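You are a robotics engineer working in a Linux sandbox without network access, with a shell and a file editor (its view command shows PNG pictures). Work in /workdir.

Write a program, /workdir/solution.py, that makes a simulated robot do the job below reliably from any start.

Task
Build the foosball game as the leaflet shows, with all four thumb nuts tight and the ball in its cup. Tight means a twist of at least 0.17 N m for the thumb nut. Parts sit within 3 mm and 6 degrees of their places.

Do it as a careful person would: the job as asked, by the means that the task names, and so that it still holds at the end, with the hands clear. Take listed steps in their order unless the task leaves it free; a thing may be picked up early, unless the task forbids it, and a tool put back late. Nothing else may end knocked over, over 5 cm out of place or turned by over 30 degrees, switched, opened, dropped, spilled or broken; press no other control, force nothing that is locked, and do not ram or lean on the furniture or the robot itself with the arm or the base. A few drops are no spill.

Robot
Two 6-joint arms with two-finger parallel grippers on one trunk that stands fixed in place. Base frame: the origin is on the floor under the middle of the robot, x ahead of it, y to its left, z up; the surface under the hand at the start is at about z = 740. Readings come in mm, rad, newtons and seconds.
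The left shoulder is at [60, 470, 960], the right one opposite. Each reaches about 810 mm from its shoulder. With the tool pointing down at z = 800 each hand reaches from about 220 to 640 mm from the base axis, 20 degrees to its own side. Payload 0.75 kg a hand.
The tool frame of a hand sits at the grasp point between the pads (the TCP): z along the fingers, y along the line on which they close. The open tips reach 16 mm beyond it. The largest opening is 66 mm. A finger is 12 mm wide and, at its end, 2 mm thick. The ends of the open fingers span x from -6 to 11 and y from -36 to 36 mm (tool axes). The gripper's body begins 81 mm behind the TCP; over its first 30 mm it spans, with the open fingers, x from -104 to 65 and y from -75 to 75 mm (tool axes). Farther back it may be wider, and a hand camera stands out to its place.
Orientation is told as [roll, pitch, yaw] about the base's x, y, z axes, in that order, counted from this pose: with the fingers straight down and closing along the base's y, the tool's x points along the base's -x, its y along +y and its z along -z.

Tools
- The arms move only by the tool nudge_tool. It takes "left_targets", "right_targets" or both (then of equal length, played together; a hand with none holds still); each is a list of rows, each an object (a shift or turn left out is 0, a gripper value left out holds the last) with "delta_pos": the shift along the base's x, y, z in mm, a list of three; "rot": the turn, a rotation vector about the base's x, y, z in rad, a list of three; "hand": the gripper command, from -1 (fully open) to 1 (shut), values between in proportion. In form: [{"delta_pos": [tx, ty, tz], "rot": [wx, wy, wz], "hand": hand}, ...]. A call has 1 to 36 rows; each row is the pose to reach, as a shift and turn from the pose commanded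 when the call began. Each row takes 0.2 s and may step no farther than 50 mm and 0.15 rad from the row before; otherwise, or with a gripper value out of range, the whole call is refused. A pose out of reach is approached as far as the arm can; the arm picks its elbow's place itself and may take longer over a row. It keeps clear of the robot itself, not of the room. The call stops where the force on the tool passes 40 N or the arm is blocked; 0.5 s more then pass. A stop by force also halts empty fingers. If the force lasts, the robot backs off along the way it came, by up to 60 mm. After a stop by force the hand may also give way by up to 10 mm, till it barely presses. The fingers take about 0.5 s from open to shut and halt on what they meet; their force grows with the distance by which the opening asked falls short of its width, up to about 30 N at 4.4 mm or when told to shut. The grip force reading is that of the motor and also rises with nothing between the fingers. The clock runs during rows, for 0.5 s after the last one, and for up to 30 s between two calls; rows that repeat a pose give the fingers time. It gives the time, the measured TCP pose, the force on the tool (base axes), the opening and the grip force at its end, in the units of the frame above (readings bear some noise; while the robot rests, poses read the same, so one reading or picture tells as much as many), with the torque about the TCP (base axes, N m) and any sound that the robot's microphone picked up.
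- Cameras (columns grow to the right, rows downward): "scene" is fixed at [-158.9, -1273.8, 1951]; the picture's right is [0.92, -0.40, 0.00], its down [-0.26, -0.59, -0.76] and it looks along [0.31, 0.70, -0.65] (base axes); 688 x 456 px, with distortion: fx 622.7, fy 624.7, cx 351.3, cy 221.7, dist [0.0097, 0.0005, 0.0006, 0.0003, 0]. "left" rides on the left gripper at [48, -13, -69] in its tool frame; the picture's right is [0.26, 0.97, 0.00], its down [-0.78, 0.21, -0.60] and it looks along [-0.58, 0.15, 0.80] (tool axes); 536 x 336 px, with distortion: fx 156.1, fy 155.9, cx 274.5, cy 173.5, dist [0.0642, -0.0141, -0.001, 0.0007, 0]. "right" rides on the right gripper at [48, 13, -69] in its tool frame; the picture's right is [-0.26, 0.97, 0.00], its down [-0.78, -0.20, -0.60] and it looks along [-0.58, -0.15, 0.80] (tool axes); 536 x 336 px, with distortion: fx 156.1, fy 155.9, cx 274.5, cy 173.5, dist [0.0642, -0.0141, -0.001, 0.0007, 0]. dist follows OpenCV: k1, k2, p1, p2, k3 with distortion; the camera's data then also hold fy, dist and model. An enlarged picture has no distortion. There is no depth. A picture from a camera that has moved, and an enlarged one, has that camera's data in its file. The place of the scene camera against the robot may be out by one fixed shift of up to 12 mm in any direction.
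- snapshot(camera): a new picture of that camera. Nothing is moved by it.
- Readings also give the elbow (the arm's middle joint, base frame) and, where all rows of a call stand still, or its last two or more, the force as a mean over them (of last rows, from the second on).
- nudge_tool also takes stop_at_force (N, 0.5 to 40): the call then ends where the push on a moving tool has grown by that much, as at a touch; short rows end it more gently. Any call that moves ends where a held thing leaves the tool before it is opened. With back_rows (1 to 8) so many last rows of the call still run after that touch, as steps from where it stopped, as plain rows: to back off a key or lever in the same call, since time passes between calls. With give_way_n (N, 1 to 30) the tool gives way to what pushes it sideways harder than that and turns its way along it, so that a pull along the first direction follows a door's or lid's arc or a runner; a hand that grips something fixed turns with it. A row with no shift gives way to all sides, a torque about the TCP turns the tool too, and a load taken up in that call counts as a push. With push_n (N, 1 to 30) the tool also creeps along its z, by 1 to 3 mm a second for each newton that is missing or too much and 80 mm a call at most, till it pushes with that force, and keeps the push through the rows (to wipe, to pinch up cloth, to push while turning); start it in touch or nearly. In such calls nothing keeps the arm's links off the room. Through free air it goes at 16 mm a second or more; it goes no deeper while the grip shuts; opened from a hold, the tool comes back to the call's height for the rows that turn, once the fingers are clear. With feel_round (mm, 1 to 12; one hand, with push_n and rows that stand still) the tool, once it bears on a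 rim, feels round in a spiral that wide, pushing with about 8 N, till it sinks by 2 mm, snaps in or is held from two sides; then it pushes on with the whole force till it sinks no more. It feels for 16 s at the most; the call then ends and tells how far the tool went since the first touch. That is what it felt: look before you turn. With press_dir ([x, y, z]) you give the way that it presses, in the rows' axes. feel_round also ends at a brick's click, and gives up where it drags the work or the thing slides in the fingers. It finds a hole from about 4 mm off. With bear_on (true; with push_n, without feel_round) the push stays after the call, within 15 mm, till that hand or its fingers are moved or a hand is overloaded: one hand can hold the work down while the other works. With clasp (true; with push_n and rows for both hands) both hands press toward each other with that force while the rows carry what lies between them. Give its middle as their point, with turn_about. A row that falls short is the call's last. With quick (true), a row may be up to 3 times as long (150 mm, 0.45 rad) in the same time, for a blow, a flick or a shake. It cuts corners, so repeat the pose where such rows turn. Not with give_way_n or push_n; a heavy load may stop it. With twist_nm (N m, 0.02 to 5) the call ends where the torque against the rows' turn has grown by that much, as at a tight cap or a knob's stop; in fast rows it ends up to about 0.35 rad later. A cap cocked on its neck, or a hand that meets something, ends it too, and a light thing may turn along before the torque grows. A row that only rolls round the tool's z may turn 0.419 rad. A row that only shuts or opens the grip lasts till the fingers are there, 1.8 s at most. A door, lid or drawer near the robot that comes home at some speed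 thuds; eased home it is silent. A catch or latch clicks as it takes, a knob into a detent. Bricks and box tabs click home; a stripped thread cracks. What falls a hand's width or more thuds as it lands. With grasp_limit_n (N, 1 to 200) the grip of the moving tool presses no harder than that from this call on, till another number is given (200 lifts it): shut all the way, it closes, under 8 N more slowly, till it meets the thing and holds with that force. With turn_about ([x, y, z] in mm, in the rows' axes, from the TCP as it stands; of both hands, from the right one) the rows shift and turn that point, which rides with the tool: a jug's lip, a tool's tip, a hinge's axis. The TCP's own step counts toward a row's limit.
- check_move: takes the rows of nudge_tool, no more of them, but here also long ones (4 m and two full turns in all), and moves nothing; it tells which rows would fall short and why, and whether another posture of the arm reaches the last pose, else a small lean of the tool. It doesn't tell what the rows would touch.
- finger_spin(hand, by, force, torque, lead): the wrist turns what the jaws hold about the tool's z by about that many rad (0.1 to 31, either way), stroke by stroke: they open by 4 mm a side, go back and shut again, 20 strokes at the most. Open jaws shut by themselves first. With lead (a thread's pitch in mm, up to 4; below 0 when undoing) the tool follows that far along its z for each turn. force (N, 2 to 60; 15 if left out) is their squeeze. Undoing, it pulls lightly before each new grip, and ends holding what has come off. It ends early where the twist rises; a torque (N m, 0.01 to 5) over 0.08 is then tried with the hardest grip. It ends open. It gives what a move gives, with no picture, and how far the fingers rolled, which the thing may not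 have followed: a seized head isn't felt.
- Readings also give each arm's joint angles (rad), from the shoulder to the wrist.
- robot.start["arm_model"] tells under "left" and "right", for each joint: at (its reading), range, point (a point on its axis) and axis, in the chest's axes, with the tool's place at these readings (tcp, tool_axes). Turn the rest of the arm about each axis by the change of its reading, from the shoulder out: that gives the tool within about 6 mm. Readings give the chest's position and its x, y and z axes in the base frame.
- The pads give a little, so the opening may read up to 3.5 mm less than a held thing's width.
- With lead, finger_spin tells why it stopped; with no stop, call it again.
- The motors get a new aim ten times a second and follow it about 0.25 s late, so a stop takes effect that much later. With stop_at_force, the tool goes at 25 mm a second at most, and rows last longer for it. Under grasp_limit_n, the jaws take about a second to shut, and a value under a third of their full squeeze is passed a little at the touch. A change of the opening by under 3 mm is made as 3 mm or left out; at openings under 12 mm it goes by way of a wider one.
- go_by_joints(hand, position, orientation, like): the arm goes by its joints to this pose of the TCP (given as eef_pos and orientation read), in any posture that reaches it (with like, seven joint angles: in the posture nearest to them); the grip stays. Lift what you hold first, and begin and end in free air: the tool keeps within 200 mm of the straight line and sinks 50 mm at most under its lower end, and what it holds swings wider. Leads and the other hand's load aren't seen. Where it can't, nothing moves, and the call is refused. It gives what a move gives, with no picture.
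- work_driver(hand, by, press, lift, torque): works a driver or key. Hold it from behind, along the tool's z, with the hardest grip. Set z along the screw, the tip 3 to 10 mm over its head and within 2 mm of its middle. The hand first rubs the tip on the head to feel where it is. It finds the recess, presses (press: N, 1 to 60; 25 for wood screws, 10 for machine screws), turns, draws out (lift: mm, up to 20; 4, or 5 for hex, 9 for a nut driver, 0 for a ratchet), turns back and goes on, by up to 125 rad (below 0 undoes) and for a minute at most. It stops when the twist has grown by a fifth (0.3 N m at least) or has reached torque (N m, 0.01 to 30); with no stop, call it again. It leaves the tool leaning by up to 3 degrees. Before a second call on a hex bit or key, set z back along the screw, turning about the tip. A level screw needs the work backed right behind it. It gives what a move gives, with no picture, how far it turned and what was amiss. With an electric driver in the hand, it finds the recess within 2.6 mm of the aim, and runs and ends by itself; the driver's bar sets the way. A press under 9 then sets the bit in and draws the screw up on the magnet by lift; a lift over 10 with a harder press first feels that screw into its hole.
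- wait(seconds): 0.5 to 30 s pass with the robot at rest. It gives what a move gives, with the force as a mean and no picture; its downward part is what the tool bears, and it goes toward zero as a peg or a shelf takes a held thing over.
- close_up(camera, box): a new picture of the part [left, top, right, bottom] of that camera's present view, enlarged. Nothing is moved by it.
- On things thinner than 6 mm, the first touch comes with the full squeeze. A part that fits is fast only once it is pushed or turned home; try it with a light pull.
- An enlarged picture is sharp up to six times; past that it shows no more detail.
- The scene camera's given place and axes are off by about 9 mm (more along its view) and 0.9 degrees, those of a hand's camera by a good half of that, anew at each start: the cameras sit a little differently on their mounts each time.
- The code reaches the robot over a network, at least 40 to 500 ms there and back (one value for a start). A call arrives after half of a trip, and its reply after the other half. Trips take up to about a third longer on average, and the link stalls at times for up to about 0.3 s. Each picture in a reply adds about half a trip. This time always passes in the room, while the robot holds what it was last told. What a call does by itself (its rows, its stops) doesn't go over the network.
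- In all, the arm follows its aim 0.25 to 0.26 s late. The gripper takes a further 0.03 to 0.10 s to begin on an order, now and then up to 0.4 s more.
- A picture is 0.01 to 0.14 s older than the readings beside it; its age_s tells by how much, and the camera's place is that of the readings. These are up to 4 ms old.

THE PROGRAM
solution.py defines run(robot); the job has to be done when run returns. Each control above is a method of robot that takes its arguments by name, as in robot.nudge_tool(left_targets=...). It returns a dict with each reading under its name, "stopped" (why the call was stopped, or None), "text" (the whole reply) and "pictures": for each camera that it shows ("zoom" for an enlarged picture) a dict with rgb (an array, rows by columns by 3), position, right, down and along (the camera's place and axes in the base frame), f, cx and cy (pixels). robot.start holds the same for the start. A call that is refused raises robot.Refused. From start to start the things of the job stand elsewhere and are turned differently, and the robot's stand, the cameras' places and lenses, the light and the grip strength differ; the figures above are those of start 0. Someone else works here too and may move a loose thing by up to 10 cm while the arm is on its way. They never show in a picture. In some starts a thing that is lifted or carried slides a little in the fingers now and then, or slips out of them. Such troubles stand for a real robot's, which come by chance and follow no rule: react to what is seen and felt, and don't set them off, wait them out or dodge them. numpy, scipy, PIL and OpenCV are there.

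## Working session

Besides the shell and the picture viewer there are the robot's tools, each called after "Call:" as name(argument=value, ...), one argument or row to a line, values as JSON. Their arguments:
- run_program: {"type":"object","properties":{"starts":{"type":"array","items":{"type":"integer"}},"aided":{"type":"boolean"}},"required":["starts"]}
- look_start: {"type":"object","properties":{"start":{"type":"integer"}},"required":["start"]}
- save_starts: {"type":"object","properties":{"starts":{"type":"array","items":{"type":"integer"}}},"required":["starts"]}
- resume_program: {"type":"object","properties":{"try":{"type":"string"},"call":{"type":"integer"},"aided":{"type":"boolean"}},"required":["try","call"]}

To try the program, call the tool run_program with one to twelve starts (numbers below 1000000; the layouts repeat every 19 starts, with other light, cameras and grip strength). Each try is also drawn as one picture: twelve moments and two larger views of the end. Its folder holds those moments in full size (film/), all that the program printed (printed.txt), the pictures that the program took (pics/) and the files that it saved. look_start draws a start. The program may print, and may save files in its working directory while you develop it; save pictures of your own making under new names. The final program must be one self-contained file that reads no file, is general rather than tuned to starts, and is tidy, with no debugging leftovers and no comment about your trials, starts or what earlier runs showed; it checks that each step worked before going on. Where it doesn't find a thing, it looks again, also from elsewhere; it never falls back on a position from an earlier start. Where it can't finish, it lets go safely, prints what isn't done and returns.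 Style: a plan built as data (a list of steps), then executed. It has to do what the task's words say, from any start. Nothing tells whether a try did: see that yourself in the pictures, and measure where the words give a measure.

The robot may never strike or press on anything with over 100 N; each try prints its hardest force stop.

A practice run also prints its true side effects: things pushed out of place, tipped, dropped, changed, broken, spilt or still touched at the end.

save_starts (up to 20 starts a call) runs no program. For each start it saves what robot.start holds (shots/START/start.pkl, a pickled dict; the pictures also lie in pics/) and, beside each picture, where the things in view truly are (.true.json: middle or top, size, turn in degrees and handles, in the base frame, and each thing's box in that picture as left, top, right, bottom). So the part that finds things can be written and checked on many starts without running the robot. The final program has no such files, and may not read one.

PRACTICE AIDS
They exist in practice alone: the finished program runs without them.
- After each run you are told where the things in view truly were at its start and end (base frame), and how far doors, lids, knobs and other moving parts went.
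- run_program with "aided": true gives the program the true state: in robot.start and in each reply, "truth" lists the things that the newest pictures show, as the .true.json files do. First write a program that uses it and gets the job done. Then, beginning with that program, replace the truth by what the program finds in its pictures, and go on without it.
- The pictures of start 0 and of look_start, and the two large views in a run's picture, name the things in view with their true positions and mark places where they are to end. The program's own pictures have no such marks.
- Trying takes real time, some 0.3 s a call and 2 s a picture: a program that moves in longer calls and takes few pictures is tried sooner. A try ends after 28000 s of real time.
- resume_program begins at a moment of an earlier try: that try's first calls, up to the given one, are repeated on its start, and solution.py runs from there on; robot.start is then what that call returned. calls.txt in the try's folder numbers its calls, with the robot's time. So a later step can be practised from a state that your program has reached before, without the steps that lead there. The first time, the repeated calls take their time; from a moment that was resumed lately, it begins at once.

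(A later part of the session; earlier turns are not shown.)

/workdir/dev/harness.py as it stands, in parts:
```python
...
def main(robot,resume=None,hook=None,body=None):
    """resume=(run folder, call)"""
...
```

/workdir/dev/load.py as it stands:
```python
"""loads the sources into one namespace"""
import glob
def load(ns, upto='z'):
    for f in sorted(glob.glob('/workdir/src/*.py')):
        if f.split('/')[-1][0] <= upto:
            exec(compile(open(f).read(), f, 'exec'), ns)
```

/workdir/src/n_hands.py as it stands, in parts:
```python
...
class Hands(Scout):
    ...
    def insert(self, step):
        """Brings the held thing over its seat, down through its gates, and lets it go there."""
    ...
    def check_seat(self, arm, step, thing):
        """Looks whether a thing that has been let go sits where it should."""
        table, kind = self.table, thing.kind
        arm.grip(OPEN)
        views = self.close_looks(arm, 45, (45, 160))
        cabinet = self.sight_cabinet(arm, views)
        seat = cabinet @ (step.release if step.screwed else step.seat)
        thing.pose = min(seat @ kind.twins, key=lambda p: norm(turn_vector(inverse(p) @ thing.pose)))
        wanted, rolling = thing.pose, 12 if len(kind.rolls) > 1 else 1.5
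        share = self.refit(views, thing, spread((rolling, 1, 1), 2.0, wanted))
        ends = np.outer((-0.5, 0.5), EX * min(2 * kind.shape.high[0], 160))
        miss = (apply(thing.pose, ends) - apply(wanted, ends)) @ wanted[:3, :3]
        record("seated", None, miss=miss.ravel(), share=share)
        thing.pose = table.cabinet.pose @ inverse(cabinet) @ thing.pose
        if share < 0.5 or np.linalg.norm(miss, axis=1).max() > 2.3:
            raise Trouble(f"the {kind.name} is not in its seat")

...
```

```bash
        if load and load.held:
            arm, kind = load.arm, load.thing.kind
            arm.glide(arm.within_reach(shifted(arm.tool, EZ * 28)), 6)
            relief, middle = self.table.relief(load.thing), load.thing.middle[:2]
            up = (arm.tool @ load.hold)[2, :3]
            rest = int(np.argmax(kind.rests @ up))
            poses, costs = leanings(kind, rest, False)
            choices = [(load.ends(spot @ poses, costs + narrow, relief)) for spot, narrow in
                       spots(kind, rest, relief, lambda places: np.linalg.norm(places - middle, axis=1), 150)]
            best = min(choices, key=lambda ends: ends.cost[0], default=None)
            if best and best.possible[0]:
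                self.set_down(best.pose[0], best.opening[0])
        elif load:
            load.thing.pose = load.arm.tool @ load.hold
        for arm in self.arms:
            if arm not in self.parked:
                self.let_go(arm, min(arm.opening + 12, OPEN))

    def attempt(self, title, action, *arguments):
        """Tells whether the action worked within a few attempts."""
        for count in range(ATTEMPTS):
            try:
                if count:
                    self.free_hands()
                    self.locate_cabinet()
                action(*arguments)
                return True
            except Trouble as trouble:
                print(f"{title}: {trouble}")
                record("trouble", None, text=str(trouble))
        return False

    def prepare(self):
        self.calibrate()
        self.survey([step.kind for step in PLAN])

    def build(self):
        going = self.attempt("looking round", self.prepare)
        while going and self.waiting:
            record("checkpoint", None, builder=self)
            step = self.next_step()
            going = self.attempt(step.title, self.carry_out, step)
        self.free_hands()
        for arm in self.arms:
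            self.park(arm)


def run(robot):
    builder = Builder(robot)
    builder.build()
    for step in builder.waiting:
        print(f"not done: {step.title}")
E
python3 - <<'E'
def sub(f,a,b):
    s=open('/workdir/src/'+f).read(); assert s.count(a)==1,(f,a,s.count(a)); open('/workdir/src/'+f,'w').write(s.replace(a,b))
sub('k_legs.py','def plan_leg(arms, thing, seat, relief, avoid=()):','def plan_leg(arms, thing, seat, relief, avoid=(), relays=True):')
sub('k_legs.py','        if min(leg.cost for leg in legs) < RELAY_COST + 1.5:','        if not relays or min(leg.cost for leg in legs) < RELAY_COST + 1.5:')
E
cat > dev/harness.py <<'E'
"""dev runner: loads src as a module, logs record() calls, saves checkpoints, resumes from them"""
import sys,types,pickle,os,time,glob,io,traceback
sys.path.insert(0,'/workdir/dev')
from load import load
F=types.ModuleType('foos'); sys.modules['foos']=F; load(F.__dict__)
import numpy as np, cv2
np.set_printoptions(linewidth=250,suppress=True,precision=2)
def constants():
    C={}
    for k in F.PARTS+[F.FRAME,F.LEAFLET,F.TRAY,F.RACK,F.PIN]: C['K'+k.name]=k; C['S'+k.name]=k.shape
    for s in F.PLAN: C['P'+s.title]=s
    C['finger']=F.FINGER; C['shadow']=F.FINGER_SHADOW
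    return C
class Stop(BaseException): pass
class Robot:
    def __init__(s,robot,n=0): s.r=robot; s.n=n; s.start=robot.start; s.Refused=robot.Refused; s.t=0; s.truth=None; s.last=None
    def __getattr__(s,name):
        def call(**k):
            s.n+=1; r=getattr(s.r,name)(**k); s.t=r.get('time_s',s.t)
            if r.get('truth'): s.truth=r['truth']
            if name=='nudge_tool':
                s.last=r
                L=[l for l in r['text'].split('\n') if not l.startswith(('left_','right_','chest','time_s','truth'))]
                if r['stopped'] or r.get('sound'): log('reply',stopped=r['stopped'],sound=r.get('sound'))
            return r
        return call
R=None; N=[0]; LOG=None; HOOK=None
def dump(obj,path):
    ids={id(v):k for k,v in constants().items()}
    class P(pickle.Pickler):
        def persistent_id(s,o): return 'robot' if isinstance(o,Robot) else ids.get(id(o))
    P(open(path,'wb')).dump(obj)
def undump(path,robot=None):
    C=constants(); C['robot']=robot
    class U(pickle.Unpickler):
        def persistent_load(s,k): return C[k]
    return U(open(path,'rb')).load()
def fmt(v):
    if isinstance(v,np.ndarray) and v.shape==(4,4): return '(%.1f,%.1f,%.1f|%.0f t%.0f)'%(*v[:3,3],np.degrees(np.arctan2(v[1,0],v[0,0])),np.degrees(np.arccos(min(1,abs(v[2,2])))))
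    if isinstance(v,np.ndarray) and v.shape==(6,): return str(v/([F.DEG]*3+[1]*3))
    if isinstance(v,(float,np.floating)): return '%.3f'%v if abs(v)<0.1 else '%.2f'%v
    if isinstance(v,(complex,np.complexfloating)): return '(%.0f,%.0f)'%(v.real,v.imag)
    if isinstance(v,F.Kind): return v.name
    return str(v)
def log(tag,**info):
    LOG.write('c%d t%.0f %s %s\n'%(R.n,R.t,tag,' '.join('%s=%s'%(k,fmt(v)) for k,v in info.items()))); LOG.flush()
def record(tag,views,bodies=(),**info):
    if tag=='tow': return
    if tag=='checkpoint':
        b=info['builder']; dump(b,'ck%d.pkl'%R.n); log('CHECKPOINT',done=len(b.done),cpu=int(time.process_time()))
        if HOOK: HOOK(tag,b)
        return
    if views is not None:
        views=views if isinstance(views,list) else [views]
        for v in views:
            if not hasattr(v,'file'):
                v.file='v%d.jpg'%N[0]; cv2.imwrite('rec/'+v.file,v.rgb[...,::-1],[1,96]); N[0]+=1
        rid=len(os.listdir('rec/i'))
        dump(dict(tag=tag,info=info,bodies=list(bodies),views=[dict(file=v.file,f=v.f,centre=v.centre,pose=v.pose,fingers=v.fingers,tint=v.tint) for v in views]),'rec/i/%d.pkl'%rid)
        info=dict(info,**({'at':bodies[0][1]} if len(bodies) and bodies[0][1] is not None else {})); tag='#%d %s'%(rid,tag)
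    log(tag,**info)
    if HOOK: HOOK(tag,info)
F.record=record
def main(robot,resume=None,hook=None,body=None):
    """resume=(run folder, call)"""
    global R,LOG,HOOK
    os.makedirs('rec/i',exist_ok=True); LOG=open('log.txt','w'); HOOK=hook; R=Robot(robot,resume[1] if resume else 0)
    try:
        if resume:
            b=undump('/workdir/runs/%s/ck%d.pkl'%resume,R); b.prepare=lambda: b.__dict__.pop('prepare')
        else: b=F.Builder(R)
        if body: body(b)
        else:
            b.build(); print('left:',[s.title for s in b.waiting])
    except Stop: print('stopped')
    except Exception: print(traceback.format_exc()[-900:])
    print('calls',R.n,'t',int(R.t),'cpu',int(time.process_time()))
E
cat > dev/show.py <<'E'
"""show.py RUN ids [scale]: draws recorded fits"""
import sys,glob; sys.path.insert(0,'/workdir/dev')
from harness import *
globals().update({k:v for k,v in F.__dict__.items() if not k.startswith('__')})
exec(open('/workdir/dev/draw.py').read())
def folder(run): return sorted(glob.glob('/workdir/runs/'+run+'*'))[-1]
def get(run,i):
    d=folder(run); r=undump(f'{d}/rec/i/{i}.pkl'); vs=[]
    for x in r['views']:
        A=x['pose'][:3,:3]; v=View(dict(rgb=cv2.imread(f"{d}/rec/{x['file']}")[...,::-1].copy(),f=x['f'],cx=x['centre'][0],cy=x['centre'][1],right=A[:,0],down=A[:,1],along=A[:,2],position=x['pose'][:3,3]))
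        v.fingers,v.tint=x['fingers'],x['tint']; vs.append(v)
    r['views']=vs; return r
if __name__=='__main__':
    ims=[];labels=[]
    for a in sys.argv[2].split(','):
        run=sys.argv[1]
        if ':' in a: run,a=a.split(':')
        only=a.endswith('n'); plain=a.endswith('p'); a=a.rstrip('np')
        for i in range(int(a.split('-')[0]),int(a.split('-')[-1])+1):
            r=get(run,i)
            for v in r['views'][:1 if only else 9]:
                ims.append(draw(v,[] if plain else r['bodies'])); labels.append('%d %s '%(i,r['tag'])+' '.join(fmt(x) for x in r['info'].values()))
    sc=float(sys.argv[3]) if len(sys.argv)>3 else 0.75
    mont(ims,cols=max(1,min(len(ims),int(1650/536/sc))),scale=sc,labels=labels)
E
cat > solution.py <<'E'
import sys; sys.path.insert(0,'/workdir/dev')
import harness as H
def hook(tag,x):
    if tag=='checkpoint' and len(x.done)>=2 or tag=='trouble': raise H.Stop
def run(robot): H.main(robot,hook=hook)
E
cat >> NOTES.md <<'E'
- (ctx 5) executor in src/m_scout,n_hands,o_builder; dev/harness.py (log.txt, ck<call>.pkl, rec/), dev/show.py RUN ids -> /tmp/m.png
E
python3 -c "
import sys; sys.path.insert(0,'dev'); import harness"
```

```text
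(no output)
```

Call:
run_program(
  starts=[1,3],
)

```text
start 1: the program ran to its end; ended at 446 s after 212 calls; force stops 0; side effects: none; picture: runs/027_start1/film.png
truly, at the start (base frame, mm): foosball cabinet middle [466.0, 2.0, 791.0], turned -16.0 degrees; red keeper rod middle [447.0, 439.0, 787.0], turned -92.0 degrees; blue forward rod middle [492.0, 384.0, 787.0], turned 88.0 degrees; red forward rod middle [444.0, 334.0, 787.0], turned -92.0 degrees; blue keeper rod middle [489.0, 279.0, 787.0], turned 88.0 degrees; side rail middle [490.0, -183.0, 762.0], turned -4.0 degrees; goal middle [428.0, -290.0, 773.0], turned -90.0 degrees; red score bar middle [492.0, -323.0, 760.0], turned 0.0 degrees; side rail middle [450.0, -237.0, 762.0], turned 0.0 degrees; goal middle [428.0, -356.0, 773.0], turned -90.0 degrees; blue score bar middle [538.0, -323.0, 760.0], turned 0.0 degrees; yellow ball middle [568.0, -306.0, 757.0], turned 86.0 degrees; thumb nut middle [322.0, -371.0, 756.0], turned 109.0 degrees; thumb nut middle [592.0, -385.0, 756.0], turned 148.0 degrees; thumb nut middle [263.0, -248.0, 751.0], turned 100.0 degrees; thumb nut middle [416.0, -404.0, 748.0], turned 68.0 degrees
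truly, at the end (base frame, mm): foosball cabinet middle [443.0, 41.0, 791.0], turned -37.0 degrees; red keeper rod middle [447.0, 439.0, 787.0], turned -92.0 degrees; blue forward rod middle [492.0, 384.0, 787.0], turned 88.0 degrees; red forward rod middle [444.0, 334.0, 787.0], turned -92.0 degrees; blue keeper rod middle [489.0, 279.0, 787.0], turned 88.0 degrees; side rail middle [490.0, -183.0, 762.0], turned -4.0 degrees; goal middle [428.0, -290.0, 773.0], turned -90.0 degrees; red score bar middle [492.0, -323.0, 760.0], turned 0.0 degrees; side rail middle [450.0, -237.0, 762.0], turned 0.0 degrees; goal middle [330.0, 142.0, 789.0], turned 144.0 degrees; blue score bar middle [538.0, -323.0, 760.0], turned 0.0 degrees; thumb nut middle [322.0, -371.0, 756.0], turned 109.0 degrees; thumb nut middle [592.0, -385.0, 756.0], turned 148.0 degrees; thumb nut middle [263.0, -248.0, 751.0], turned 100.0 degrees; thumb nut middle [416.0, -404.0, 748.0], turned 68.0 degrees; rod board middle [468.0, 359.0, 769.0], turned -92.0 degrees
goal at the blue end: the left arm was stopped: stopped in row 6 (left hand): the held thing left the tool; the commanded pose is now the measured one
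stopped
calls 212 t 446 cpu 354

start 3: the program ran to its end; ended at 380 s after 224 calls; force stops 0; side effects: none; picture: runs/027_start3/film.png
truly, at the start (base frame, mm): foosball cabinet middle [470.0, -64.0, 791.0], turned 7.0 degrees; red keeper rod middle [404.0, 370.0, 787.0], turned -72.0 degrees; blue forward rod middle [464.0, 334.0, 787.0], turned 108.0 degrees; red forward rod middle [436.0, 270.0, 787.0], turned -72.0 degrees; blue keeper rod middle [496.0, 234.0, 787.0], turned 108.0 degrees; side rail middle [450.0, -243.0, 762.0], turned 0.0 degrees; goal middle [302.0, -342.0, 773.0], turned -11.0 degrees; red score bar middle [492.0, -373.0, 760.0], turned 0.0 degrees; side rail middle [450.0, -287.0, 762.0], turned 0.0 degrees; goal middle [423.0, -465.0, 768.0], turned 71.0 degrees; blue score bar middle [547.0, -424.0, 760.0], turned 174.0 degrees; yellow ball middle [585.0, -370.0, 758.0], turned -90.0 degrees; thumb nut middle [316.0, -454.0, 748.0], turned 141.0 degrees; thumb nut middle [452.0, -345.0, 756.0], turned 71.0 degrees; thumb nut middle [384.0, -370.0, 756.0], turned 3.0 degrees; thumb nut middle [411.0, -331.0, 756.0], turned 180.0 degrees
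truly, at the end (base frame, mm): foosball cabinet middle [388.0, -42.0, 791.0], turned -2.0 degrees; red keeper rod middle [404.0, 370.0, 787.0], turned -72.0 degrees; blue forward rod middle [464.0, 334.0, 787.0], turned 108.0 degrees; red forward rod middle [436.0, 270.0, 787.0], turned -72.0 degrees; blue keeper rod middle [496.0, 234.0, 787.0], turned 108.0 degrees; side rail middle [450.0, -243.0, 762.0], turned 0.0 degrees; goal middle [236.0, -22.0, 789.0], turned 178.0 degrees; red score bar middle [492.0, -373.0, 760.0], turned 0.0 degrees; side rail middle [450.0, -287.0, 762.0], turned 0.0 degrees; goal middle [540.0, -35.0, 789.0], turned -2.0 degrees; blue score bar middle [547.0, -424.0, 760.0], turned 174.0 degrees; yellow ball middle [585.0, -370.0, 758.0], turned -90.0 degrees; thumb nut middle [316.0, -454.0, 748.0], turned 141.0 degrees; thumb nut middle [452.0, -345.0, 756.0], turned 71.0 degrees; thumb nut middle [384.0, -370.0, 756.0], turned 3.0 degrees; thumb nut middle [411.0, -331.0, 756.0], turned 180.0 degrees
stopped
calls 224 t 379 cpu 123
```

```bash
cd /workdir && cut -c1-170 runs/027_start3/log.txt | sed -n '1,400p' | grep -v "cabinet share" | cut -c1-150 | sed -n '14,200p'
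```

```text
c61 t104 found kind=leaflet quality=0.67 pose=(690.7,-64.7,740.8|1 t0)
c61 t104 found kind=goal quality=0.82 pose=(313.8,-341.4,748.5|-11 t1)
c61 t104 found kind=rail quality=0.78 pose=(460.5,-241.8,756.4|0 t0)
c61 t104 found kind=rail quality=0.81 pose=(460.8,-286.1,756.4|0 t1)
c61 t104 found kind=goal quality=0.76 pose=(436.6,-455.3,745.3|72 t19)
c61 t104 found kind=thumb nut quality=0.76 pose=(327.2,-450.7,741.7|-1 t9)
c61 t104 found kind=thumb nut quality=0.75 pose=(462.1,-350.8,755.1|-98 t48)
c61 t104 found kind=thumb nut quality=0.75 pose=(400.0,-363.0,754.9|43 t42)
c61 t104 found kind=ball quality=0.74 pose=(594.9,-367.2,758.8|-8 t0)
c61 t104 found kind=blue score bar quality=0.70 pose=(557.9,-421.9,749.8|84 t1)
c61 t104 found kind=thumb nut quality=0.69 pose=(426.0,-340.3,747.9|-83 t66)
c61 t104 found kind=red score bar quality=0.65 pose=(503.2,-371.5,749.1|91 t1)
c61 t104 found kind=blue keeper rod quality=0.64 pose=(478.0,231.2,798.4|-162 t3)
c61 t104 found kind=red forward rod quality=0.61 pose=(462.2,280.2,798.3|18 t1)
c61 t104 found kind=red keeper rod quality=0.59 pose=(429.7,377.9,796.2|18 t2)
c61 t104 found kind=blue forward rod quality=0.58 pose=(445.5,329.5,798.3|-161 t1)
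c61 t104 found kind=rack quality=0.66 pose=(452.9,302.6,738.8|19 t1)
c61 t104 found kind=tray quality=0.75 pose=(460.6,-328.7,741.1|0 t0)
c61 t104 edge line=[250.    -0.01] score=0.52 top=0.52
c61 t104 CHECKPOINT done=0 cpu=91
c66 t141 close in miss=[-0.28  1.04 -0.24]
c68 t144 pin opening=5.30
c69 t146 pull pin=1 whole=(-22,39) gone=[-16.18  30.95  -0.84] lag=4.58 opening=5.30
c71 t150 pull pin=1 whole=(-13,-8) gone=[-10.18  -3.54   0.05] lag=7.67 opening=5.30
c73 t153 pull pin=1 whole=(-15,0) gone=[-10.67   5.24   0.02] lag=10.70 opening=5.30
c75 t157 pull pin=1 whole=(13,-8) gone=[ 18.   -10.36  -1.28] lag=6.66 opening=5.30
c77 t161 pull pin=1 whole=(-13,-8) gone=[-5.32 -1.47 -0.  ] lag=13.42 opening=5.30
c86 t172 close in miss=[ 0.19  1.59 -0.24]
c88 t175 pin opening=4.70
c89 t177 pull pin=4 whole=(-60,0) gone=[-15.65   9.19   0.29] lag=23.47 opening=4.70
c91 t182 pull pin=4 whole=(-45,0) gone=[-25.59   8.94  -0.13] lag=26.00 opening=4.70
c93 t187 pull pin=4 whole=(-15,0) gone=[-18.14   4.86   0.35] lag=23.80 opening=4.70
c100 t202 #35 thumb nut share=0.80 count=52.55 at=(329.5,-448.8,744.5|-1 t3)
c100 t202 #36 goal share=0.95 count=110.00 at=(318.8,-340.7,749.7|-10 t5)
c100 t202 #37 inspect kept=0.87 quality=0
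c102 t206 #38 goal share=0.67 count=208.40 at=(311.9,-338.6,748.2|-11 t3)
c102 t206 #39 mesh side=-1 mesh=0.006 at=(311.9,-338.6,748.2|-11 t3)
c104 t211 #40 goal share=0.88 count=114.60 at=(315.5,-341.6,746.8|-10 t1)
c104 t211 #41 mesh side=1 mesh=0.026 at=(315.5,-341.6,746.8|-10 t1)
c104 t211 leg arm=right cost=0.43 last=True start=(326.5,-343.6,798.9|170 t1) end=(233.6,-21.8,817.0|-2 t0)
c107 t214 #42 goal share=0.88 count=294.05 at=(314.1,-340.8,748.0|-10 t0)
c109 t218 close in miss=[ 0.29 -0.28  0.29]
c111 t221 shut opening=53.00 miss=[ 0.1  -0.09  0.03  0.1   0.25 -0.48]
c114 t222 #43 goal share=0.80 count=296.25 at=(313.8,-341.3,775.3|-10 t0)
c117 t230 #44 goal share=0.68 count=292.95 at=(245.8,-24.3,841.3|178 t1)
c120 t232 #46 goal share=0.68 count=293.30 at=(242.3,-24.2,829.8|179 t1)
c121 t234 dip aim=[0. 0. 0.] tried=[-1.79  0.56 -0.  ] height=3.49
c122 t236 dip aim=[0. 0. 0.] tried=[-0.07  0.33  0.  ] height=2.02
c123 t238 peck height=-3.89 offset=[-0.09  0.34  0.  ]
c125 t238 #48 goal share=0.69 count=291.95 at=(243.7,-22.2,818.1|178 t1)
c125 t238 seen height=-4.12 offset=[0.11 0.69 0.  ]
c129 t244 dip aim=[0. 0. 0.] tried=[ 2.65  0.93 -0.  ] height=1.26
c130 t247 dip aim=[0. 0. 0.] tried=[-0.91 -0.08 -0.  ] height=2.93
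c131 t249 dip aim=[0. 0. 0.] tried=[-0.39  0.49 -0.  ] height=3.14
c132 t251 dip aim=[0. 0. 0.] tried=[ 0.78 -0.25  0.  ] height=1.82
c133 t252 peck height=-2.94 offset=[ 0.68 -0.46 -0.  ]
c135 t252 #50 goal share=0.75 count=309.25 at=(243.5,-20.9,770.9|178 t1)
c135 t252 seen height=-2.97 offset=[-0.12 -0.74 -0.  ]
c142 t258 #53 goal share=0.76 count=232.85 at=(243.7,-20.6,766.0|178 t0)
c142 t258 seated miss=[-16.99 -57.75  52.99  -0.3   -1.21   0.53] share=0.76
c142 t258 CHECKPOINT done=1 cpu=115
c144 t266 #54 thumb nut share=0.000 count=0.000 at=(400.0,-363.0,754.9|43 t42)
c144 t266 #55 blue score bar share=0.85 count=83.15 at=(557.0,-420.6,749.2|85 t2)
c144 t266 #56 goal share=0.86 count=215.45 at=(437.2,-454.5,746.0|72 t19)
c144 t266 #57 inspect kept=0.81 quality=0
c146 t272 #58 goal share=0.73 count=207.05 at=(439.3,-457.6,743.5|72 t19)
c146 t272 #59 mesh side=-1 mesh=0.006 at=(439.3,-457.6,743.5|72 t19)
c148 t277 #60 goal share=0.91 count=146.25 at=(437.9,-453.5,744.5|72 t19)
c148 t277 #61 mesh side=1 mesh=0.048 at=(437.9,-453.5,744.5|72 t19)
c148 t277 leg arm=right cost=3.58 last=True start=(449.8,-475.1,793.6|171 t33) end=(546.2,-47.4,816.9|89 t27)
c151 t282 #62 goal share=0.97 count=243.95 at=(439.9,-457.1,745.3|72 t17)
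c153 t285 close in miss=[-0.73 -0.8  -0.26]
c155 t287 shut opening=31.60 miss=[ 0.03 -0.46 -0.01  1.26 -0.46 -0.66]
c158 t289 #63 goal share=0.88 count=148.00 at=(440.4,-458.6,771.3|73 t16)
c161 t294 #64 goal share=0.88 count=165.00 at=(545.3,-29.3,842.1|-1 t0)
c164 t296 #66 goal share=0.89 count=162.00 at=(548.1,-32.2,831.3|-2 t1)
c165 t298 dip aim=[0. 0. 0.] tried=[ 1.57 -1.63 -0.  ] height=1.63
c166 t300 dip aim=[0. 0. 0.] tried=[ 0.97 -2.21 -0.01] height=1.15
c167 t303 dip aim=[0. 0. 0.] tried=[-0.07  0.78 -0.  ] height=2.44
c168 t305 dip aim=[0. 0. 0.] tried=[ 1.16  0.42 -0.  ] height=4.42
c169 t307 peck height=0.78 offset=[ 1.93  0.94 -0.  ]
c171 t307 #68 goal share=0.88 count=148.00 at=(550.7,-29.6,822.4|-2 t2)
c171 t307 seen height=0.49 offset=[ 2.15  1.72 -0.01]
c172 t309 dip aim=[-0.18 -0.34 -0.  ] tried=[-0.53  0.34  0.  ] height=3.64
c173 t312 dip aim=[-0.18 -0.34 -0.  ] tried=[-0.84 -1.    0.  ] height=0.78
c174 t314 dip aim=[-0.18 -0.34 -0.  ] tried=[0.69 0.56 0.  ] height=4.46
c175 t316 dip aim=[-0.18 -0.34 -0.  ] tried=[-0.17 -0.89 -0.  ] height=0.85
c176 t317 peck height=1.08 offset=[-0.    0.01  0.  ]
c178 t317 #70 goal share=0.91 count=147.00 at=(549.0,-29.8,822.5|-2 t2)
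c178 t317 seen height=0.35 offset=[ 0.22  1.29 -0.  ]
c179 t320 dip aim=[ 0.04 -0.02  0.  ] tried=[-0.39 -0.01  0.  ] height=3.01
c180 t322 peck height=-3.50 offset=[ 1.07 -0.97  0.01]
c182 t322 #72 goal share=0.94 count=148.00 at=(549.8,-31.3,818.3|-2 t1)
c182 t322 seen height=-3.76 offset=[ 0.97 -0.2   0.  ]
c186 t328 dip aim=[0. 0. 0.] tried=[ 0.36 -0.25  0.  ] height=3.04
c187 t331 dip aim=[0. 0. 0.] tried=[-0.18 -0.63 -0.  ] height=1.38
c188 t333 dip aim=[0. 0. 0.] tried=[ 1.33 -0.4  -0.  ] height=3.69
c189 t335 dip aim=[0. 0. 0.] tried=[ 0.61 -0.38 -0.  ] height=3.17
c190 t337 peck height=0.71 offset=[1.18 0.77 0.  ]
c192 t337 #74 goal share=0.92 count=148.00 at=(549.9,-30.0,773.9|-2 t0)
c192 t337 seen height=0.64 offset=[ 1.03  0.67 -0.  ]
c193 t340 dip aim=[-0.15  0.14 -0.  ] tried=[-2.31  0.06  0.  ] height=0.48
c194 t342 dip aim=[-0.15  0.14 -0.  ] tried=[-0.02  0.55 -0.  ] height=2.71
c195 t344 dip aim=[-0.15  0.14 -0.  ] tried=[-2.16 -0.03  0.  ] height=1.82
c196 t346 dip aim=[-0.15  0.14 -0.  ] tried=[ 2.68  0.45 -0.  ] height=5.78
c197 t348 peck height=0.26 offset=[2.86 1.04 0.01]
c199 t348 #76 goal share=0.92 count=149.00 at=(551.7,-29.8,774.0|-2 t1)
c199 t348 seen height=1.21 offset=[2.94 0.97 0.  ]
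c200 t351 dip aim=[-0.15  0.14 -0.  ] tried=[0.23 0.22 0.  ] height=3.29
c201 t353 dip aim=[-0.15  0.14 -0.  ] tried=[ 0.42  0.24 -0.  ] height=3.30
c202 t355 dip aim=[-0.15  0.14 -0.  ] tried=[-0.48  0.16  0.  ] height=1.68
c203 t357 dip aim=[-0.15  0.14 -0.  ] tried=[-0.91  0.19  0.  ] height=2.06
c204 t358 peck height=-0.11 offset=[-0.8   0.28  0.01]
c206 t358 #78 goal share=0.91 count=152.00 at=(548.1,-29.6,773.1|-2 t1)
c206 t358 seen height=-0.072 offset=[-0.73  1.1   0.  ]
c207 t361 dip aim=[0.04 0.2  0.  ] tried=[-1.07  0.4  -0.  ] height=1.17
c208 t363 dip aim=[0.04 0.2  0.  ] tried=[-1.8   0.39  0.  ] height=1.63
c209 t365 dip aim=[0.04 0.2  0.  ] tried=[2.05 0.82 0.  ] height=3.47
c210 t367 dip aim=[0.04 0.2  0.  ] tried=[ 0.19  0.26 -0.  ] height=2.54
c211 t369 peck height=0.62 offset=[1.44 0.56 0.01]
c213 t369 #80 goal share=0.93 count=149.00 at=(550.2,-29.8,774.3|-1 t1)
c213 t369 seen height=1.22 offset=[1.5  0.99 0.01]
c214 t372 dip aim=[-0.09 -0.13 -0.  ] tried=[-0.07  0.01 -0.  ] height=3.82
c215 t374 peck height=-4.72 offset=[-0.92  0.32 -0.  ]
c217 t374 #82 goal share=0.87 count=150.00 at=(547.7,-30.1,768.6|-2 t0)
c217 t374 seen height=-4.86 offset=[-1.06  0.35 -0.  ]
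c224 t380 #85 goal share=0.93 count=161.00 at=(548.4,-32.5,765.5|-2 t2)
c224 t380 seated miss=[ -22.74 -108.09   50.85   -0.4    -1.83    0.59] share=0.93
c224 t380 CHECKPOINT done=2 cpu=123
```

View /workdir/runs/027_start1/film.png

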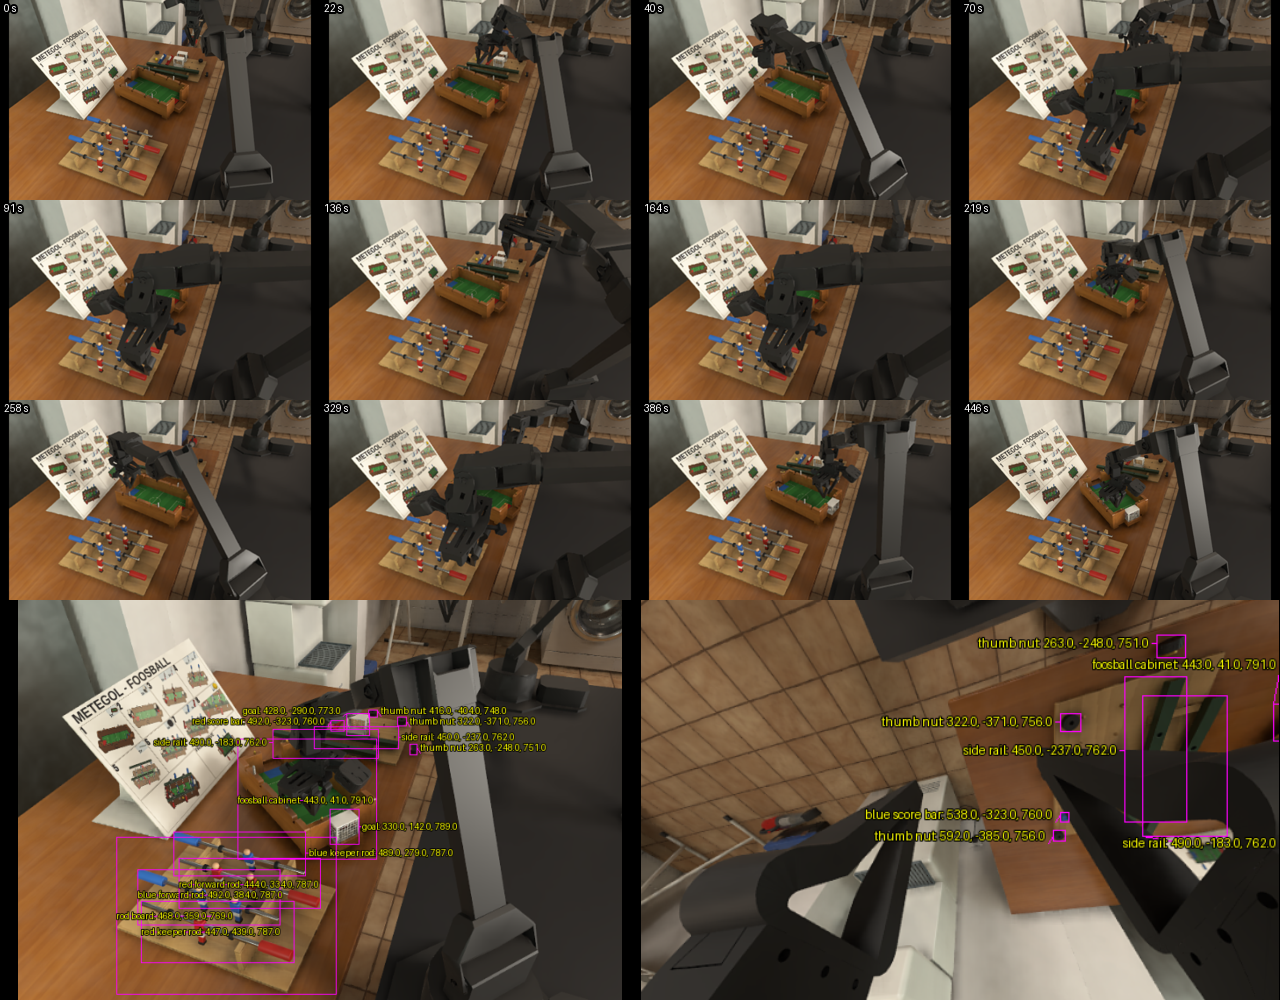

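```bash
cd /workdir && grep -v "cabinet share\|dip \|fingers\|tile" runs/027_start1/log.txt | cut -c1-130 | sed -n '1,200p' | awk '/found/{printf "%s %s %s| ",$1,$4,$(NF-2); next}{print}' | sed 's/kind=//g; s/quality=//g'
```

```text
c3 t6 #0 spot 0.83 at=(463.3,10.2,739.7|-17 t1)
c61 leaflet 0.68| c61 rail 0.84| c61 thumb 0.84| c61 thumb 0.88| c61 rail 0.82| c61 thumb 0.81| c61 goal 0.75| c61 ball 0.74| c61 goal 0.73| c61 blue 0.69| c61 blue 0.62| c61 blue 0.62| c61 red 0.57| c61 red 0.57| c61 red 0.56| c86 leaflet 0.67| c86 rail 0.84| c86 rail 0.84| c86 thumb 0.83| c86 thumb 0.81| c86 thumb 0.81| c86 goal 0.77| c86 ball 0.76| c86 goal 0.74| c86 blue 0.68| c86 blue 0.61| c86 red 0.61| c86 blue 0.58| c86 red 0.57| c86 red 0.52| c86 rack 0.65| c86 tray 0.81| c86 t173 edge line=[238.   0.] score=0.30 top=0.30
c86 t173 CHECKPOINT done=0 cpu=300
c92 t217 close in miss=[-0.62  1.23  0.44]
c94 t220 pin opening=5.20
c95 t222 pull pin=1 whole=(-7,13) gone=[-12.54  15.22  -0.72] lag=4.89 opening=5.20
c97 t226 pull pin=1 whole=(-22,39) gone=[-19.63  25.64  -1.15] lag=4.00 opening=5.20
c99 t230 pull pin=1 whole=(-7,13) gone=[-11.15  13.73  -0.5 ] lag=4.00 opening=5.20
c108 t244 close in miss=[ 1.62 -0.34  4.78]
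c109 t247 close in miss=[ 0.12  0.19 -0.31]
c111 t249 pin opening=5.20
c112 t252 pull pin=3 whole=(-30,-52) gone=[-3.92 -9.87  0.29] lag=17.64 opening=5.30
c121 t264 close in miss=[ 1.75  0.06 -0.64]
c122 t266 close in miss=[0.31 0.42 0.09]
c124 t268 pin opening=5.20
c125 t271 pull pin=3 whole=(-0,-30) gone=[ 13.71 -30.2   -1.67] lag=17.50 opening=5.20
c127 t276 pull pin=3 whole=(-15,0) gone=[-19.85  12.7   -0.63] lag=14.11 opening=5.20
c129 t281 pull pin=3 whole=(-15,-26) gone=[-12.29 -27.27   0.47] lag=14.28 opening=5.00
c136 t296 #45 thumb nut share=0.63 count=53.30 at=(320.7,-367.2,747.3|57 t7)
c136 t296 #46 thumb nut share=0.75 count=71.95 at=(414.1,-400.1,742.2|7 t2)
c136 t296 #47 blue score bar share=0.83 count=173.85 at=(535.7,-320.9,748.1|-90 t1)
c136 t296 #48 red score bar share=0.71 count=188.60 at=(489.6,-320.5,749.0|-90 t2)
c136 t296 #49 goal share=0.89 count=244.00 at=(422.8,-358.4,751.0|-90 t7)
c136 t296 #50 inspect kept=0.90 0
c138 t300 #51 goal share=0.77 count=150.85 at=(425.1,-354.7,747.8|-90 t2)
c138 t300 #52 mesh side=-1 mesh=0.008 at=(425.1,-354.7,747.8|-90 t2)
c140 t306 #53 goal share=0.97 count=123.75 at=(426.4,-354.7,748.8|-90 t1)
c140 t306 #54 mesh side=1 mesh=0.012 at=(426.4,-354.7,748.8|-90 t1)
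c140 t306 leg arm=right cost=0.58 last=True start=(426.5,-367.0,800.7|90 t1) end=(250.3,79.5,817.0|-17 t0)
c143 t312 #55 goal share=0.85 count=304.00 at=(426.0,-354.4,748.8|-90 t1)
c145 t315 close in miss=[ 0.41  0.34 -0.48]
c147 t319 shut opening=53.10 miss=[-0.06 -0.28 -0.24 -0.26  0.34 -0.73]
c150 t320 #56 goal share=0.77 count=288.10 at=(425.0,-354.4,775.0|-90 t0)
c154 t331 #57 goal share=0.71 count=311.55 at=(260.5,78.0,842.9|163 t1)
c157 t333 #59 goal share=0.71 count=311.55 at=(260.5,75.1,829.9|163 t0)
c162 t345 peck height=-5.13 offset=[0.89 0.88 0.  ]
c164 t345 #61 goal share=0.72 count=309.90 at=(259.2,75.3,816.7|163 t1)
c164 t345 seen height=-4.72 offset=[ 0.58  0.68 -0.  ]
c172 t361 peck height=-2.50 offset=[-0.17 -0.35 -0.  ]
c174 t361 #63 goal share=0.70 count=309.55 at=(260.2,76.8,770.4|163 t0)
c174 t361 seen height=-3.28 offset=[-0.39 -0.72 -0.  ]
c181 t368 #66 goal share=0.79 count=242.10 at=(260.4,76.0,765.3|163 t0)
c181 t368 seated miss=[-33.83  -0.38  59.31  -0.59  -0.06   0.76] share=0.79
c181 t368 CHECKPOINT done=1 cpu=323
c187 t390 close in miss=[-1.16  0.75 -0.06]
c189 t392 pin opening=4.80
c190 t395 pull pin=5 whole=(45,78) gone=[10.26 25.78  0.01] lag=9.78 opening=4.80
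c192 t400 pull pin=5 whole=(52,30) gone=[21.59 12.15 -0.07] lag=13.44 opening=4.80
c194 t405 pull pin=5 whole=(26,15) gone=[26.71 14.13 -0.1 ] lag=13.30 opening=4.90
c196 t410 pull pin=5 whole=(13,7) gone=[12.3   3.74 -0.22] lag=15.03 opening=4.80
c198 t414 pull pin=5 whole=(15,0) gone=[20.7  -4.86  0.34] lag=11.04 opening=4.90
c200 t419 pull pin=5 whole=(-0,-15) gone=[  5.96 -15.13   0.09] lag=10.95 opening=4.80
c202 t424 pull pin=5 whole=(0,15) gone=[-3.43 18.72 -0.14] lag=8.34 opening=4.80
c204 t428 pull pin=5 whole=(-15,0) gone=[-16.55   4.05  -0.07] lag=7.25 opening=4.80
c206 t432 pull pin=5 whole=(-7,13) gone=[-10.84  15.67  -0.18] lag=4.46 opening=4.80
c208 t437 pull pin=5 whole=(13,-8) gone=[11.3  -6.68  0.05] lag=5.77 opening=4.90
c210 t441 pull pin=5 whole=(-8,-13) gone=[-0.95 -5.21  0.23] lag=12.78 opening=4.80
c212 t446 reply stopped=stopped in row 6 (left hand): the held thing left the tool; the commanded pose is now the measured one sou
c212 t446 trouble text=the left arm was stopped: stopped in row 6 (left hand): the held thing left the tool; the commanded pose is
```

```bash
cd /workdir && python3 - <<'E'
def sub(f,a,b):
    s=open('/workdir/src/'+f).read(); assert s.count(a)==1,(f,a,s.count(a)); open('/workdir/src/'+f,'w').write(s.replace(a,b))
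sub('n_hands.py','miss=miss.ravel(), share','miss=miss.round(1).tolist(), share')
E
cat > solution.py <<'E'
import sys; sys.path.insert(0,'/workdir/dev')
import harness as H
def hook(tag,x):
    if tag=='trouble': raise H.Stop
def run(robot): H.main(robot,resume=('027_start3',224),hook=hook)
E
python3 dev/show.py 027_start1 52p,54p,027_start3:39p,41p,59p,61p,48,74 0.6
```

```text
(no output)
```

Call:
resume_program(
  try="027_start3",
  call=224,
)

```text
start 3: the program ran to its end; ended at 426 s after 31 calls; force stops 0; side effects: none; picture: runs/028_start3/film.png
truly, at the start (base frame, mm): foosball cabinet middle [470.0, -64.0, 791.0], turned 7.0 degrees; red keeper rod middle [404.0, 370.0, 787.0], turned -72.0 degrees; blue forward rod middle [464.0, 334.0, 787.0], turned 108.0 degrees; red forward rod middle [436.0, 270.0, 787.0], turned -72.0 degrees; blue keeper rod middle [496.0, 234.0, 787.0], turned 108.0 degrees; side rail middle [450.0, -243.0, 762.0], turned 0.0 degrees; goal middle [302.0, -342.0, 773.0], turned -11.0 degrees; red score bar middle [492.0, -373.0, 760.0], turned 0.0 degrees; side rail middle [450.0, -287.0, 762.0], turned 0.0 degrees; goal middle [423.0, -465.0, 768.0], turned 71.0 degrees; blue score bar middle [547.0, -424.0, 760.0], turned 174.0 degrees; yellow ball middle [585.0, -370.0, 758.0], turned -90.0 degrees; thumb nut middle [316.0, -454.0, 748.0], turned 141.0 degrees; thumb nut middle [452.0, -345.0, 756.0], turned 71.0 degrees; thumb nut middle [384.0, -370.0, 756.0], turned 3.0 degrees; thumb nut middle [411.0, -331.0, 756.0], turned 180.0 degrees
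truly, at the end (base frame, mm): foosball cabinet middle [388.0, -42.0, 791.0], turned -2.0 degrees; red keeper rod middle [285.0, -51.0, 803.0], turned -2.0 degrees; blue forward rod middle [464.0, 334.0, 787.0], turned 108.0 degrees; red forward rod middle [437.0, 269.0, 787.0], turned -72.0 degrees; blue keeper rod middle [498.0, 231.0, 787.0], turned 108.0 degrees; side rail middle [450.0, -243.0, 762.0], turned 0.0 degrees; goal middle [236.0, -22.0, 789.0], turned 178.0 degrees; red score bar middle [492.0, -373.0, 760.0], turned 0.0 degrees; side rail middle [450.0, -287.0, 762.0], turned 0.0 degrees; goal middle [540.0, -35.0, 789.0], turned -2.0 degrees; blue score bar middle [547.0, -424.0, 760.0], turned 174.0 degrees; yellow ball middle [585.0, -370.0, 758.0], turned -90.0 degrees; thumb nut middle [316.0, -454.0, 748.0], turned 141.0 degrees; thumb nut middle [452.0, -345.0, 756.0], turned 71.0 degrees; thumb nut middle [384.0, -370.0, 756.0], turned 3.0 degrees; thumb nut middle [411.0, -331.0, 756.0], turned 180.0 degrees
red keeper rod: the red keeper rod is not in its seat
stopped
calls 255 t 425 cpu 10
```

View /tmp/m.png

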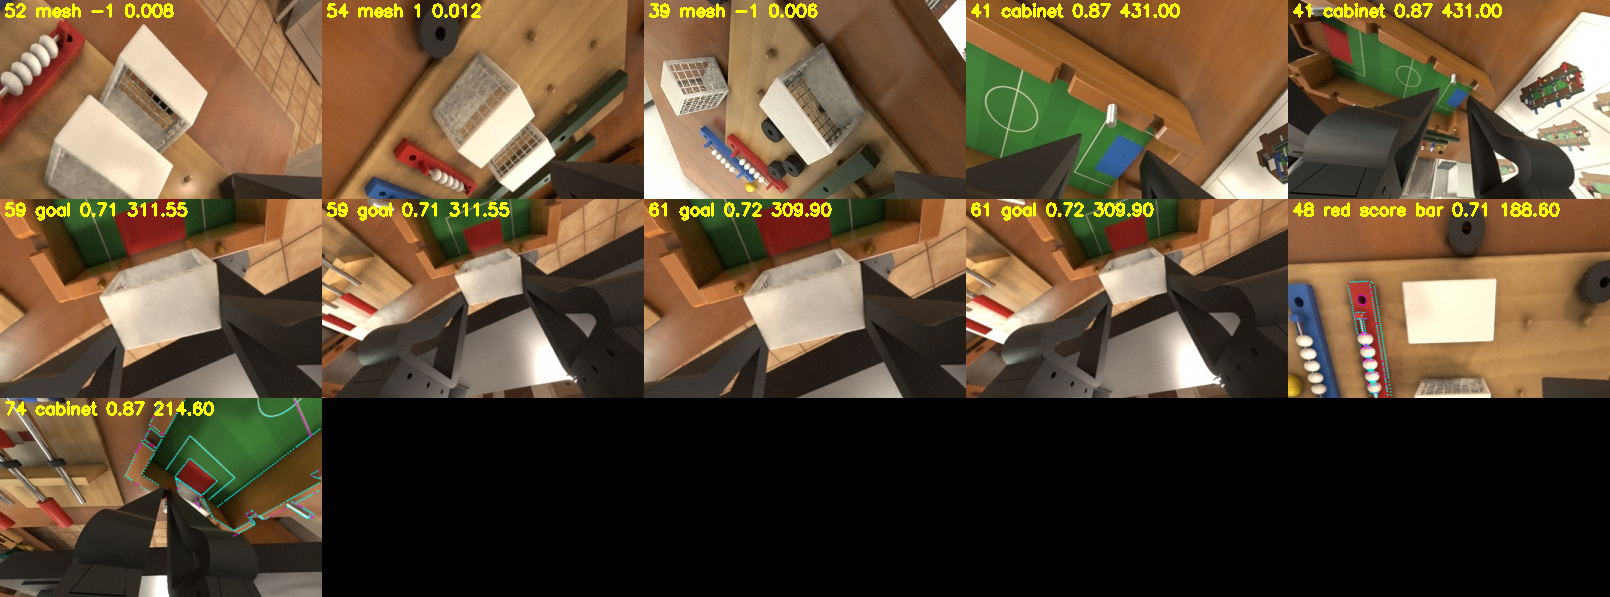

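```bash
cd /workdir && cut -c1-150 runs/028_start3/log.txt; cp /tmp/m.png /tmp/m1.png
```

```text
c224 t0 CHECKPOINT done=2 cpu=0
c227 t395 #0 red forward rod share=0.78 count=222.15 at=(463.2,280.2,796.8|19 t1)
c227 t395 #1 blue forward rod share=0.81 count=270.65 at=(446.7,329.9,797.3|-162 t2)
c227 t395 #2 red keeper rod share=0.83 count=228.20 at=(430.5,378.4,795.0|18 t7)
c227 t395 #3 inspect kept=0.79 quality=0.78 at=(430.1,378.3,794.5|18 t1)
c227 t395 leg arm=left cost=0.061 last=True start=(409.2,370.3,802.5|18 t7) end=(291.5,-45.4,821.7|88 t0)
c230 t400 #4 red keeper rod share=0.76 count=371.50 at=(429.5,378.0,798.3|18 t9)
c232 t403 close in miss=[-0.88  1.18  0.89]
c234 t406 shut opening=6.50 miss=[-0.07 -0.09 -0.07  0.06 -0.71 -0.08]
c237 t407 #5 red keeper rod share=0.67 count=274.00 at=(428.4,378.6,825.4|18 t7)
c240 t413 #6 red keeper rod share=0.54 count=235.80 at=(291.8,-20.9,847.6|88 t2)
c240 t413 #7 cabinet share=0.88 count=395.45 at=(397.2,-27.0,739.9|-2 t0)
c243 t414 #8 red keeper rod share=0.55 count=230.50 at=(292.8,-23.0,835.9|88 t1)
c243 t414 #9 cabinet share=0.89 count=388.85 at=(397.2,-27.1,739.8|-2 t0)
c245 t418 dip aim=[0. 0. 0.] tried=[-0.41 -0.33 -0.  ] height=2.63
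c246 t419 peck height=-4.20 offset=[ 0.12 -0.62 -0.  ]
c248 t419 #10 red keeper rod share=0.67 count=226.20 at=(292.8,-24.3,821.3|88 t1)
c248 t419 #11 cabinet share=0.87 count=373.85 at=(397.4,-27.3,739.8|-2 t0)
c248 t419 seen height=-2.68 offset=[-0.65  0.05  0.  ]
c255 t426 #12 cabinet share=0.87 count=460.85 at=(397.3,-27.5,739.8|-2 t0)
c255 t426 #13 red keeper rod share=0.55 count=322.20 at=(293.0,-26.2,817.5|88 t1)
c255 t426 seated miss=[[-2.2, -0.2, 2.0], [-2.3, -0.3, 4.8]] share=0.55
c255 t426 trouble text=the red keeper rod is not in its seat
```

```bash
cd /workdir && python3 dev/show.py 028_start3 6,13 1.5
```

```text
(no output)
```

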